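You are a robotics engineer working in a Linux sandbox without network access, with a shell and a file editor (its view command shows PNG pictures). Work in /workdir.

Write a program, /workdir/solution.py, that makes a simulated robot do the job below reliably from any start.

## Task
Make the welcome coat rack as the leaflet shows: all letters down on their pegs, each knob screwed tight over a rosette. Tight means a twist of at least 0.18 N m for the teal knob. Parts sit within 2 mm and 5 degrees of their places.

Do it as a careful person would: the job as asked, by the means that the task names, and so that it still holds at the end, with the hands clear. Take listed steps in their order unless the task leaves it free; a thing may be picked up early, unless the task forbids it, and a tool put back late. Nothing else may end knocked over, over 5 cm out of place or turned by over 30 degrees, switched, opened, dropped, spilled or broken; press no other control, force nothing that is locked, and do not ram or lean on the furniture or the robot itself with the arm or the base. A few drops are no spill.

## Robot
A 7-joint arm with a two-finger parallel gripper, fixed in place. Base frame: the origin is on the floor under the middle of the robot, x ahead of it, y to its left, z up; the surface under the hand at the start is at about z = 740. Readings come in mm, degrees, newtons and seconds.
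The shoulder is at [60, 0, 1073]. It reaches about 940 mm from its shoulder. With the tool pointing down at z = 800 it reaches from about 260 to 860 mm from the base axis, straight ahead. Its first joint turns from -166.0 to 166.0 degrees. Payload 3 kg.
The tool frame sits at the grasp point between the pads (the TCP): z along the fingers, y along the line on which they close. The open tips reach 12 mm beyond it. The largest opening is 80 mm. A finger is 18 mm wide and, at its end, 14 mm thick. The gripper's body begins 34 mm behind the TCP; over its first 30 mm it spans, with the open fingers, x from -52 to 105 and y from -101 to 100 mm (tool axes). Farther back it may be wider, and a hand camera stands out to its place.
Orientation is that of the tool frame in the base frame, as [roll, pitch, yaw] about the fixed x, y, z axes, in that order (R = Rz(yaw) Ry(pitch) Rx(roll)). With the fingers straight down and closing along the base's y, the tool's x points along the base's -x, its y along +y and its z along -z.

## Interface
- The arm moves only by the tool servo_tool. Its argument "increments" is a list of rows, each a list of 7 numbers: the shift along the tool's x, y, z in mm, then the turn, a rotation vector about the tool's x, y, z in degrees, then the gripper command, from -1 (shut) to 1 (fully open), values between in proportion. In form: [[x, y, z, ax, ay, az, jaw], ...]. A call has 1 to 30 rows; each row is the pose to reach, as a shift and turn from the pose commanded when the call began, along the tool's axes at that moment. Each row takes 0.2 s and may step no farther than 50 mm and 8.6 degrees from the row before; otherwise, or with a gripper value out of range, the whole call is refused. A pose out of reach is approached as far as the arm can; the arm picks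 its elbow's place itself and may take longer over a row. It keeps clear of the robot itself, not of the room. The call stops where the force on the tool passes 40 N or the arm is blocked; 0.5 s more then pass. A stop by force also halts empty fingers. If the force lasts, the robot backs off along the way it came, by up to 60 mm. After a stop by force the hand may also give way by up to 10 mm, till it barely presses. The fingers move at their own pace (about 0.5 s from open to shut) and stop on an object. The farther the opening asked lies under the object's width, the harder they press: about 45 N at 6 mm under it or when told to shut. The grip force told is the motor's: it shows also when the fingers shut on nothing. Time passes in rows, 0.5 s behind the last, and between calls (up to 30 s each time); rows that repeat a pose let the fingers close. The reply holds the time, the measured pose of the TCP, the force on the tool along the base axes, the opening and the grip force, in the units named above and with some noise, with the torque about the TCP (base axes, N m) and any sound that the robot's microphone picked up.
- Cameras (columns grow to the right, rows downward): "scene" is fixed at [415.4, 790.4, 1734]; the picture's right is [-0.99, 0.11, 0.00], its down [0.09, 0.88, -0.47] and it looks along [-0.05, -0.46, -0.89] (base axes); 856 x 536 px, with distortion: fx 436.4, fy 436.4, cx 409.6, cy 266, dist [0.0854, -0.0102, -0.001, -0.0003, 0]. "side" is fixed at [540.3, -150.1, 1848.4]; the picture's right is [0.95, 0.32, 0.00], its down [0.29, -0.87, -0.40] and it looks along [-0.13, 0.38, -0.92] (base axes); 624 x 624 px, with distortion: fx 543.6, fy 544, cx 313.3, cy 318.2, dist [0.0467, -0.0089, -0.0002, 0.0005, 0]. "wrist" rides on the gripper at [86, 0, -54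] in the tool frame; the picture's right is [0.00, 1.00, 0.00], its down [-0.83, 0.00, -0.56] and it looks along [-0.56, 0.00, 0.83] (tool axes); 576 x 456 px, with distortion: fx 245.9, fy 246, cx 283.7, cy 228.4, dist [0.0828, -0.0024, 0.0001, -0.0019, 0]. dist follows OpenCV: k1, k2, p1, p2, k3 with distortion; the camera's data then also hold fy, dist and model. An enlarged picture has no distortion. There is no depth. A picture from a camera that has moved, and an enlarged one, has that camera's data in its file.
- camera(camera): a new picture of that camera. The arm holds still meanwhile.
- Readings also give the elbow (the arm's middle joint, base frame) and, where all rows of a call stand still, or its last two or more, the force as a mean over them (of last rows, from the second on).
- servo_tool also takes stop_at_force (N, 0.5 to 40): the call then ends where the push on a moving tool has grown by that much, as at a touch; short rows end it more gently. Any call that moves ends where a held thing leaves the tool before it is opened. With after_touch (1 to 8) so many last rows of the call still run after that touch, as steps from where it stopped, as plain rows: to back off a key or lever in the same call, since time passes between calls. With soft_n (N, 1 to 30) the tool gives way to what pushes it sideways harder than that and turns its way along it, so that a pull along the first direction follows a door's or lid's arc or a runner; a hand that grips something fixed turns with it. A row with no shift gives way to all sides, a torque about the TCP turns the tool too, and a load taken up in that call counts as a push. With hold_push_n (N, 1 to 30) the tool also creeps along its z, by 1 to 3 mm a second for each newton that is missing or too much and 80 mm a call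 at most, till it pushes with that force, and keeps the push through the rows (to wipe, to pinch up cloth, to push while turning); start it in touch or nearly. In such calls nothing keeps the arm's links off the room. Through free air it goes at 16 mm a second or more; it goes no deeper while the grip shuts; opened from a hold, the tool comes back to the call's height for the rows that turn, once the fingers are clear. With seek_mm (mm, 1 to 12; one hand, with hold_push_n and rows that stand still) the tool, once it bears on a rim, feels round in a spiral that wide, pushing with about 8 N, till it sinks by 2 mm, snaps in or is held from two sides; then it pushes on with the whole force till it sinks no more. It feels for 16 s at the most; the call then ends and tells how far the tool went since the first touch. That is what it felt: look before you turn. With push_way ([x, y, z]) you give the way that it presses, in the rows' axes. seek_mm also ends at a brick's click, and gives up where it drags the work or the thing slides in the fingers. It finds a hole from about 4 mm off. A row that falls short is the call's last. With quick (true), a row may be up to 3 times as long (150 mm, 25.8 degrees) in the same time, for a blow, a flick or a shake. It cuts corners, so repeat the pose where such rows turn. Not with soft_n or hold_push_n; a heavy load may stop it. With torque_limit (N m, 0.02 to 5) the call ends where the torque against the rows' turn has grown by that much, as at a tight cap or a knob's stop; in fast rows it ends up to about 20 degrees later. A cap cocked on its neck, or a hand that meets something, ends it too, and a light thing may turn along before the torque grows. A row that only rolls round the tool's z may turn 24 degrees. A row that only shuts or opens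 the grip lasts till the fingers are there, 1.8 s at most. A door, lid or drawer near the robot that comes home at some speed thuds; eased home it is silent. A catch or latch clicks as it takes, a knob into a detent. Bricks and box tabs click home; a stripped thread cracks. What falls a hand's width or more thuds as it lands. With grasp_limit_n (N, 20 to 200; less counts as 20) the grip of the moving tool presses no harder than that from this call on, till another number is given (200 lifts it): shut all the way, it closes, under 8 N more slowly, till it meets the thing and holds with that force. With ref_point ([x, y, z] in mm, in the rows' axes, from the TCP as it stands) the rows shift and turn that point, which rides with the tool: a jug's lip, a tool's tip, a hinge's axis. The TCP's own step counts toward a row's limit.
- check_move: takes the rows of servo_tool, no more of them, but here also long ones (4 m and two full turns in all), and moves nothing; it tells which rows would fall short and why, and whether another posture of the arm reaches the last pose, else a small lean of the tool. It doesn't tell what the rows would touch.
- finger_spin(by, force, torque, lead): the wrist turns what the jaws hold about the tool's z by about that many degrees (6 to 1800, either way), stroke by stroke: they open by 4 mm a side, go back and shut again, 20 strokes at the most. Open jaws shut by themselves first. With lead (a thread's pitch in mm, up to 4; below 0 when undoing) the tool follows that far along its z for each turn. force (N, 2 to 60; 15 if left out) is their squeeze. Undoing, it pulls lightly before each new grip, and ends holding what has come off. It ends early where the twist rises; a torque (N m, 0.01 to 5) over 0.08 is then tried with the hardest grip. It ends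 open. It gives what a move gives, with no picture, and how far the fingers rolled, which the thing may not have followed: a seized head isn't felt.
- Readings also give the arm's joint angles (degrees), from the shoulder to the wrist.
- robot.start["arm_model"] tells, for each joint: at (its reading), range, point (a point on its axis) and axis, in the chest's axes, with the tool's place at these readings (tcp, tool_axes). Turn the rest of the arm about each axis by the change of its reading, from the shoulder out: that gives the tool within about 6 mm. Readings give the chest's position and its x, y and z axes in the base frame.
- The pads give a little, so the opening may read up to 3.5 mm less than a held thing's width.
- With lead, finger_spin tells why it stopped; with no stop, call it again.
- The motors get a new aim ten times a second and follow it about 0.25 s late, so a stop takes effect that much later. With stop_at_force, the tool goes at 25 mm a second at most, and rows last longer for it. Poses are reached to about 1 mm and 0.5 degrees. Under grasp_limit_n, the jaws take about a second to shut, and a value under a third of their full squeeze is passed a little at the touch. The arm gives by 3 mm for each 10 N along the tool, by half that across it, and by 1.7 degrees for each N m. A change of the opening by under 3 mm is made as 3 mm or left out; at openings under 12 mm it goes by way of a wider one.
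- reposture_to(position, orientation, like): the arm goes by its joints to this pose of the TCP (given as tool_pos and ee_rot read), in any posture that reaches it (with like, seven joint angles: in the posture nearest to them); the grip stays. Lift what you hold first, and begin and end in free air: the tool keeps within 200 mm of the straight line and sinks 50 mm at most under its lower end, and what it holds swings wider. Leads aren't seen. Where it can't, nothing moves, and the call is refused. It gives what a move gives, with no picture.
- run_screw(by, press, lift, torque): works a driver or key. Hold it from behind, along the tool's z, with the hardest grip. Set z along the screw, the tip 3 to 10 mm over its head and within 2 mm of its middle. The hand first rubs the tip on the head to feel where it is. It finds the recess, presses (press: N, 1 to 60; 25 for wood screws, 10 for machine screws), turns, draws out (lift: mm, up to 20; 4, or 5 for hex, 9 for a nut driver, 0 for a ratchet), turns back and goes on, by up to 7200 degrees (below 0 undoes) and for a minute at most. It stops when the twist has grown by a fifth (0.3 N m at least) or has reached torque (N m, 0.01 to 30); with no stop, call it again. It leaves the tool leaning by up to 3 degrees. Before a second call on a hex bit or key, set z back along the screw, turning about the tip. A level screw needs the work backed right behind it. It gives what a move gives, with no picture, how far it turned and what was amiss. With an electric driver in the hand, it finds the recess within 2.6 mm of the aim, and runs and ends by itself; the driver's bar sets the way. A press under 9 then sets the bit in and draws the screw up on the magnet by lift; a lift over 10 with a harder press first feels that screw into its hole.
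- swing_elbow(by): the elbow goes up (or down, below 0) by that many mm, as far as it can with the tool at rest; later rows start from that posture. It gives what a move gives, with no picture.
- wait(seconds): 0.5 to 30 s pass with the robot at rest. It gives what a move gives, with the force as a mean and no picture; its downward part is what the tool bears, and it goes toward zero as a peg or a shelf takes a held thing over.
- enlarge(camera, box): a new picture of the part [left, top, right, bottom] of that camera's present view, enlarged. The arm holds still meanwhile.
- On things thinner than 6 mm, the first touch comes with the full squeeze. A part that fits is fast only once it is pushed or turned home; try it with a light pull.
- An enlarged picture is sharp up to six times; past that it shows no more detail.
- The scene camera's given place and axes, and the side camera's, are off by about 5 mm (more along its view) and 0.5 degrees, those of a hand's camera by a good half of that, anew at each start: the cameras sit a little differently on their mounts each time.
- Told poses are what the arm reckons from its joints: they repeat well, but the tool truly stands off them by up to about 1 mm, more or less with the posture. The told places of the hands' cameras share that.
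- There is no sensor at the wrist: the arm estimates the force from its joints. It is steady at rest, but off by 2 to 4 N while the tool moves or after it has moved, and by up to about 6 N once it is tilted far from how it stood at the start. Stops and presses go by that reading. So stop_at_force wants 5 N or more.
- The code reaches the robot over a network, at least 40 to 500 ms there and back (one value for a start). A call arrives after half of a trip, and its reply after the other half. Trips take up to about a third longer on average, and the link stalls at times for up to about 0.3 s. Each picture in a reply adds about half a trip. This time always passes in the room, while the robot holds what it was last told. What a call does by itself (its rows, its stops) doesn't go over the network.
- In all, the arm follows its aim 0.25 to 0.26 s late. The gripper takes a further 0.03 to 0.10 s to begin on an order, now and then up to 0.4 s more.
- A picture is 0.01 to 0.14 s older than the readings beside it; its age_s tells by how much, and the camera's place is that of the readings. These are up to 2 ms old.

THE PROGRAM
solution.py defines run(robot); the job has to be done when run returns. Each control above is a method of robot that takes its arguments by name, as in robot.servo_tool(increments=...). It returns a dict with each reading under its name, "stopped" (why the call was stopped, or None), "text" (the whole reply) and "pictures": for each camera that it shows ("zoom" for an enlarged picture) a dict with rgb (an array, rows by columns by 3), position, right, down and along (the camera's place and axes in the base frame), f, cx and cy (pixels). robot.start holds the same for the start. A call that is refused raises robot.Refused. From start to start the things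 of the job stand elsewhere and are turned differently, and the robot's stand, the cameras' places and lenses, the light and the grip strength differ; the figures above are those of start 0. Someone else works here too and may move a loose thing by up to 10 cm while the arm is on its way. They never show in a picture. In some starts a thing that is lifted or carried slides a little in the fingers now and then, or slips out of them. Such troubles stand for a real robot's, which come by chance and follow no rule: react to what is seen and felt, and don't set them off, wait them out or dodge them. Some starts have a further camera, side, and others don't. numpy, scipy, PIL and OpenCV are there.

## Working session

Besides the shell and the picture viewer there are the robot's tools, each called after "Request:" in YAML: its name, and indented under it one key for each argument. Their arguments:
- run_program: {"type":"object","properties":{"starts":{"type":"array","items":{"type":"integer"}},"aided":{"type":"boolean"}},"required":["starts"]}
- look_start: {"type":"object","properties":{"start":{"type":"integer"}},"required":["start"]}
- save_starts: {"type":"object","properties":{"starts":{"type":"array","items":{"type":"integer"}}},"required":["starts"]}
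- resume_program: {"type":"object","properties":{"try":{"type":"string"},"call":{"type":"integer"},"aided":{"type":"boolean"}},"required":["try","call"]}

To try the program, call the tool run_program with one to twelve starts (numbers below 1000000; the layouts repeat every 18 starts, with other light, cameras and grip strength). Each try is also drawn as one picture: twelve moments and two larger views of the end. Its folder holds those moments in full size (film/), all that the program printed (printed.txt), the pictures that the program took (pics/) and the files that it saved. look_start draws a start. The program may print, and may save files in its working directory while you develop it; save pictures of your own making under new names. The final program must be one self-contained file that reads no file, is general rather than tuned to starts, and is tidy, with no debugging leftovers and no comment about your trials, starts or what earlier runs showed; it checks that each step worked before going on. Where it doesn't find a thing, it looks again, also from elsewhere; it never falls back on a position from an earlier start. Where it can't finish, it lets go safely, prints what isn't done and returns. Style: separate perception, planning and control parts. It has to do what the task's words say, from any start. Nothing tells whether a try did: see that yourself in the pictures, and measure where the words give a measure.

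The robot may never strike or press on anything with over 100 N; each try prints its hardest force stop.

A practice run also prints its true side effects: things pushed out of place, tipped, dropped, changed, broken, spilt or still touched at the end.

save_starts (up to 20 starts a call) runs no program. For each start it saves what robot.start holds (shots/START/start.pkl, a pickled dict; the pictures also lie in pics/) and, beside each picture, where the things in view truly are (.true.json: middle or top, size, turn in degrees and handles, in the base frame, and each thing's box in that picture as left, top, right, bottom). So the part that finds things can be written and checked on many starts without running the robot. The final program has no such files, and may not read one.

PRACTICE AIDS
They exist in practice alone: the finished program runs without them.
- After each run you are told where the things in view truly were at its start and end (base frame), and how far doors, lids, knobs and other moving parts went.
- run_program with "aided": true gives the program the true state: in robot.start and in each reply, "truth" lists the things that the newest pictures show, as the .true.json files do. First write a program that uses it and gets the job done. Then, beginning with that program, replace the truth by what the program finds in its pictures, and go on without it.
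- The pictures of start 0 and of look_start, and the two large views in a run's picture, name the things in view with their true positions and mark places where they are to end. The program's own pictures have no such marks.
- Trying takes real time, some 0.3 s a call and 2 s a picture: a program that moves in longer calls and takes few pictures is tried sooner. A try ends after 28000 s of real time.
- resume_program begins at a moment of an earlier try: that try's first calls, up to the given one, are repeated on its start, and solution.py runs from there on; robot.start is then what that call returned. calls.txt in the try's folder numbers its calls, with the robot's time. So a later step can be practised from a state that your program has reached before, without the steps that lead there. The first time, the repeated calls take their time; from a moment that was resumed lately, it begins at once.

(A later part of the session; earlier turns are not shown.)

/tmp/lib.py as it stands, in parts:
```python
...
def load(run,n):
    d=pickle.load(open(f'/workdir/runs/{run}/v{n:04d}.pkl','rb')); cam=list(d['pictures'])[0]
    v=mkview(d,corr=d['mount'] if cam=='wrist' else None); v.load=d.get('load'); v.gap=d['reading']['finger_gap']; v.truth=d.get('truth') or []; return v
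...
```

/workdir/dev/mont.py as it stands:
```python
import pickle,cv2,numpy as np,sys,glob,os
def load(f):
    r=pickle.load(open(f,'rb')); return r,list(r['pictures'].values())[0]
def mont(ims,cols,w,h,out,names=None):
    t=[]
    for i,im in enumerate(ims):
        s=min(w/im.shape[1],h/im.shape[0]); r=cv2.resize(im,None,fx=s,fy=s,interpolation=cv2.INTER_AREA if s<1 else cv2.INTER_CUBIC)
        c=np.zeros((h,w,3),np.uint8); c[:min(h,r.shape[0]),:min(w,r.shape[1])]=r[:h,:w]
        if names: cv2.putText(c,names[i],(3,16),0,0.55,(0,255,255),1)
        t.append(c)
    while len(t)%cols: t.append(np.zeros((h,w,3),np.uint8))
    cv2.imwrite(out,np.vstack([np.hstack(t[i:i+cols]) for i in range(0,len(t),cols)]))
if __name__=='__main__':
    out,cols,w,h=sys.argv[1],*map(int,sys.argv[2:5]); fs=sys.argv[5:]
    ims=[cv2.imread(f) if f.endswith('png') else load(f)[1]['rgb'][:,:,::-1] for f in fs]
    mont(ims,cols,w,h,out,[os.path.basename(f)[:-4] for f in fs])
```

```bash
cd /workdir && sed -n 1820,1965p solution.py
```

```text
        arm = self.arm
        if arm.load and not self.grip.fits(arm.gap):
            arm.load = None
        if arm.pose[2, 3] < PARK_HEIGHT - 50:
            self.trouble_spot = arm.pose[:3, 3]
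        if not arm.load and self.grip and arm.opening < self.grip.opening:
            self.let_go()
        if arm.pose[2, 3] < self.bench.plank[2, 3] + LOOK_HEIGHT:
            with contextlib.suppress(Shortfall):
                arm.rise(LOOK_HEIGHT)

    def put_back(self, planner):
        if not self.arm.load:
            return
        transfer = planner.put_down(Part(self.arm.load.kind, self.taken_from), [(0.0, self.grip)])
        if transfer is None:
            raise Setback("there is no free spot on the table")
        self.lay_down(transfer)

    def approach(self, planner):
        """Brings the open hand over the next part to move, and returns the transfer for it."""
        bench, examined = self.bench, None
        for _ in range(5):
            transfer = planner.plan(self.arm.stance[3])
            if transfer is None:
                raise Setback(f"no {planner.seat.kind} is within reach")
            part, planned = transfer.part, transfer.pick_pose
            self.arm.opening = transfer.grip.opening
            self.pilot.travel(backed_off(planned, LOOK_HEIGHT))
            if part is examined or self.scout.sight(part):
                cost = awkwardness(bench.obstacles(but=part), transfer.pick_pose, transfer.grip.opening, -0.7)
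                if cost < math.inf and np.abs(step_between(planned, transfer.pick_pose)).max() < 10:
                    return transfer
            elif self.scout.examine(part):
                examined = part
            else:
                raise Setback(f"the {part.kind} is not where it was")
        raise Setback(f"the {planner.seat.kind} can't be made out")

    def carry_out(self, transfer):
        self.grip = transfer.grip
        if transfer.grip.hooks:
            self.draw_nearer(transfer)
            return
        self.reach_down(transfer.pick_pose)
        self.take(transfer.part)
        if transfer.seat:
            self.seat_load(transfer.seat, invert(self.bench.plank) @ transfer.goal)
        else:
            self.lift()
            self.lay_down(transfer)

    def reach_down(self, pose):
        self.arm.move(backed_off(pose, 30), 12.0)
        self.arm.feel_toward(pose, 4.0, TOUCH)
        if self.arm.height_over(pose) > 2:
            raise Setback("the fingers met something on their way down")

    def draw_nearer(self, transfer):
        """Presses a fingertip's corner lightly into a hollow of the part, and drags it along."""
        arm, part, hook = self.arm, transfer.part, transfer.pick_pose
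        self.reach_down(shifted(hook, 6 * UP))
        arm.settle(shifted(hook, 6 * UP))
        arm.feel_toward(shifted(hook, -7 * UP), 1.2, 0.6 * TOUCH)
        start, stroke = shifted(arm.pose, -1.5 * UP), transfer.goal[:3, 3] - part.pose[:3, 3]
        arm.follow([shifted(start, share * stroke) for share in np.linspace(0, 1, 20)], stop_at_force=2 * TOUCH)
        part.pose = shifted(part.pose, (arm.pose - start)[:3, 3] * [1, 1, 0])
        arm.rise(LOOK_HEIGHT)
        self.scout.sight(part, 6.0)

    def take(self, part):
        arm = self.arm
        arm.set_opening(0)
        self.check_grip(part.kind)
        self.bench.loose.remove(part)
        self.taken_from = part.pose
        arm.load = Part(part.kind, invert(arm.pose) @ part.pose)

    def lift(self):
        arm = self.arm
        arm.move(plan_lift(self.bench, arm.pose, arm.gap + 2, arm.load), 12.0)
        self.check_grip(arm.load.kind)

    def check_grip(self, kind):
        if not self.grip.fits(self.arm.gap):
            raise Setback(f"the fingers have no proper hold of the {kind}")

    def let_go(self):
        self.arm.set_opening(self.grip.opening)
        self.arm.load = None

    def lay_down(self, transfer):
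        arm, kind = self.arm, self.arm.load.kind
        self.pilot.travel(shifted(transfer.goal @ self.grip.pose, LOOK_HEIGHT * UP))
        self.check_grip(kind)
        with contextlib.suppress(Setback):
            self.scout.sight_load(arm.look())
        target = transfer.goal @ invert(arm.load.pose)
        arm.move(shifted(target, LOOK_HEIGHT * UP), 12.0)
        arm.feel_toward(shifted(target, 4 * UP), 4.0, TOUCH)
        if arm.height_over(target) < 6:
            arm.feel_toward(shifted(target, -2 * UP), 1.2, TOUCH)
        if arm.height_over(target) > 12:
            raise Setback(f"the {kind} met something on its way down")
        self.bench.loose.append(Part(kind, transfer.goal))
        self.let_go()
        arm.rise(LOOK_HEIGHT)

    def seat_load(self, seat, goal):
        """Puts the load on its pins; goal is its pose there, in the plank's frame."""
        arm = self.arm
        on_thread = seat.kind == "knob" and level_distance(self.taken_from, self.bench.seat_pose(seat)) < 2.5
        if not on_thread:
            self.lift()
            self.thread_on(seat, goal)
        if seat.kind == "knob":
            self.screw_tight(seat)
        self.let_go()
        arm.rise(LOOK_HEIGHT)
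        view = arm.look()
        self.scout.refit_plank(view, self.bench.plank, 2.0, [SHAPES[seat.kind].solid.at(self.bench.plank @ goal)])
        seat.filled = self.scout.is_seated(seat, goal, view)
        if not seat.filled:
            raise Setback(f"the {seat.kind} is not down in its place")

    def thread_on(self, seat, goal):
        """Lowers the load over its pins as far as it goes without turning."""
        arm, bench = self.arm, self.bench
        tips = (STUD if seat.kind in ROUND_KINDS else PEG)[-1][1] - seat.place[2]
        rest = THREAD_LENGTH if seat.kind == "knob" else 0.0
        hover = tips + (20 if seat.kind in ROUND_KINDS else 16)
        for _ in range(3):
            self.pilot.travel(shifted(bench.plank @ goal @ invert(arm.load.pose), hover * UP))
            self.check_grip(seat.kind)
            self.scout.align()
            target = bench.plank @ goal @ invert(arm.load.pose)
            if awkwardness(bench.obstacles(), shifted(target, (rest + 1) * UP), self.grip.opening, -2) == math.inf:
                raise Setback(f"the {seat.kind} has slipped in the fingers")
            arm.settle(shifted(target, (tips + 2.5) * UP))
            arm.feel_toward(shifted(target, (rest - 6) * UP), 1.2, TOUCH)
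            if rest + 1.2 < arm.height_over(target) < tips + 1.5:
                arm.seek_hole()
            self.check_grip(seat.kind)
            if -3 < arm.height_over(target) - rest < 1.5:
                return
            arm.rise(hover - arm.height_over(target))
```

```bash
cd /workdir/runs/049_start152/pics && python3 - <<'E'
import json,glob
from PIL import Image, ImageDraw
names=['114_wrist','118_wrist','129_wrist','141_wrist','154_wrist']
names=[n for n in sorted(f[:-4] for f in glob.glob('*_wrist.png'))]
print(names)
for n in names[:24]:
    j=json.load(open(n+'.json')); print(n,[round(v) for v in j['position']],[round(v,2) for v in j['along']])
E
cd /workdir/dev; cat t_why2.py
```

```text
['000_wrist', '004_wrist', '010_wrist', '014_wrist', '017_wrist', '021_wrist', '025_wrist', '029_wrist', '032_wrist', '036_wrist', '039_wrist', '043_wrist', '047_wrist', '054_wrist', '059_wrist', '064_wrist', '068_wrist', '082_wrist', '093_wrist', '103_wrist', '114_wrist', '118_wrist', '129_wrist', '136_wrist', '141_wrist', '154_wrist', '157_wrist', '161_wrist', '164_wrist', '167_wrist', '170_wrist', '177_wrist', '187_wrist', '195_wrist', '199_wrist', '209_wrist', '216_wrist', '220_wrist', '229_wrist', '239_wrist', '248_wrist', '256_wrist', '260_wrist', '270_wrist', '281_wrist', '285_wrist', '294_wrist', '303_wrist', '314_wrist', '320_wrist', '325_wrist', '333_wrist', '343_wrist', '347_wrist', '355_wrist', '362_wrist', '366_wrist', '374_wrist', '384_wrist', '389_wrist', '397_wrist', '419_wrist', '423_wrist', '432_wrist', '455_wrist', '459_wrist', '467_wrist', '493_wrist']
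000_wrist [318, 168, 1122] [0.56, -0.0, -0.83]
004_wrist [323, 128, 1099] [0.5, 0.25, -0.83]
010_wrist [233, 306, 1099] [0.28, 0.49, -0.83]
014_wrist [321, 395, 1004] [0.28, 0.28, -0.92]
017_wrist [320, 396, 936] [0.07, 0.07, -1.0]
021_wrist [358, 466, 910] [-0.4, 0.39, -0.83]
025_wrist [391, 431, 911] [0.39, -0.4, -0.83]
029_wrist [239, 307, 1099] [0.28, 0.48, -0.83]
032_wrist [88, 500, 1099] [0.03, 0.56, -0.83]
036_wrist [207, 637, 1099] [0.13, 0.55, -0.83]
039_wrist [361, 438, 1099] [0.32, 0.46, -0.83]
043_wrist [519, 281, 1099] [0.48, 0.29, -0.83]
047_wrist [397, 166, 1099] [0.5, 0.25, -0.83]
054_wrist [272, 714, 852] [-0.47, 0.3, -0.83]
059_wrist [256, 827, 919] [-0.25, -0.5, -0.83]
064_wrist [265, 678, 919] [-0.31, 0.47, -0.83]
068_wrist [131, 745, 918] [0.56, 0.03, -0.83]
082_wrist [285, 794, 882] [-0.12, -0.17, -0.98]
093_wrist [294, 692, 851] [-0.47, 0.31, -0.83]
103_wrist [340, 558, 861] [-0.4, 0.4, -0.83]
114_wrist [340, 558, 872] [-0.4, 0.39, -0.83]
118_wrist [62, 445, 851] [0.33, 0.45, -0.83]
129_wrist [399, 501, 862] [-0.41, 0.39, -0.83]
136_wrist [399, 499, 872] [-0.4, 0.4, -0.82]
import sys,glob,cv2
from mont import mont
ims=[]
for run in sys.argv[1:]:
    calls=[l.split()[-1][:3] for l in open(f'/workdir/runs/{run}/calls.txt')]
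    cams=[i for i,c in enumerate(calls) if c=='cam']; fs=[f for f in sorted(glob.glob(f'/workdir/runs/{run}/pics/*.png')) if '/000_' not in f]
    starts=[i for i in range(len(calls)) if calls[i:i+18]==['rep','wai','cam']*6 and calls[i-3:i]!=['rep','wai','cam']][1:]
    print(run,starts)
    for i in starts:
        k=max(j for j,c in enumerate(cams) if c<i)
        for j in (k-2,k-1,k,k+1,k+7):
            j=min(j,len(fs)-1); im=cv2.imread(fs[j]); cv2.putText(im,f'{run[-3:]} #{cams[j]+1}',(5,35),0,1.2,(0,255,255),3); ims.append(im)
mont(ims,5,320,254,'/tmp/m.png')
```

```bash
cd /workdir/runs/049_start152 && python3 - <<'E'
import json,glob,numpy as np
calls=[l.split()[-1] for l in open('calls.txt')]
cams=[i+1 for i,c in enumerate(calls) if c=='camera']
fs=[f for f in sorted(glob.glob('pics/*.png')) if '/000_' not in f]
for c,px in ((116,(803-640,135)),(149,(1450-1280,138))):
    f=fs[cams.index(c)]; j=json.load(open(f[:-4]+'.json'))
    u,v=px[0]*576/320,px[1]*456/254
    d=np.array(j['along'])+np.array(j['right'])*(u-j['cx'])/j['f']+np.array(j['down'])*(v-j['cy'])/j['f']
    p=np.array(j['position']); print(c,f,(p+d*(750-p[2])/d[2]).round())
E
```

```text
116 pics/141_wrist.png [129. 787. 750.]
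149 pics/177_wrist.png [164. 758. 750.]
```

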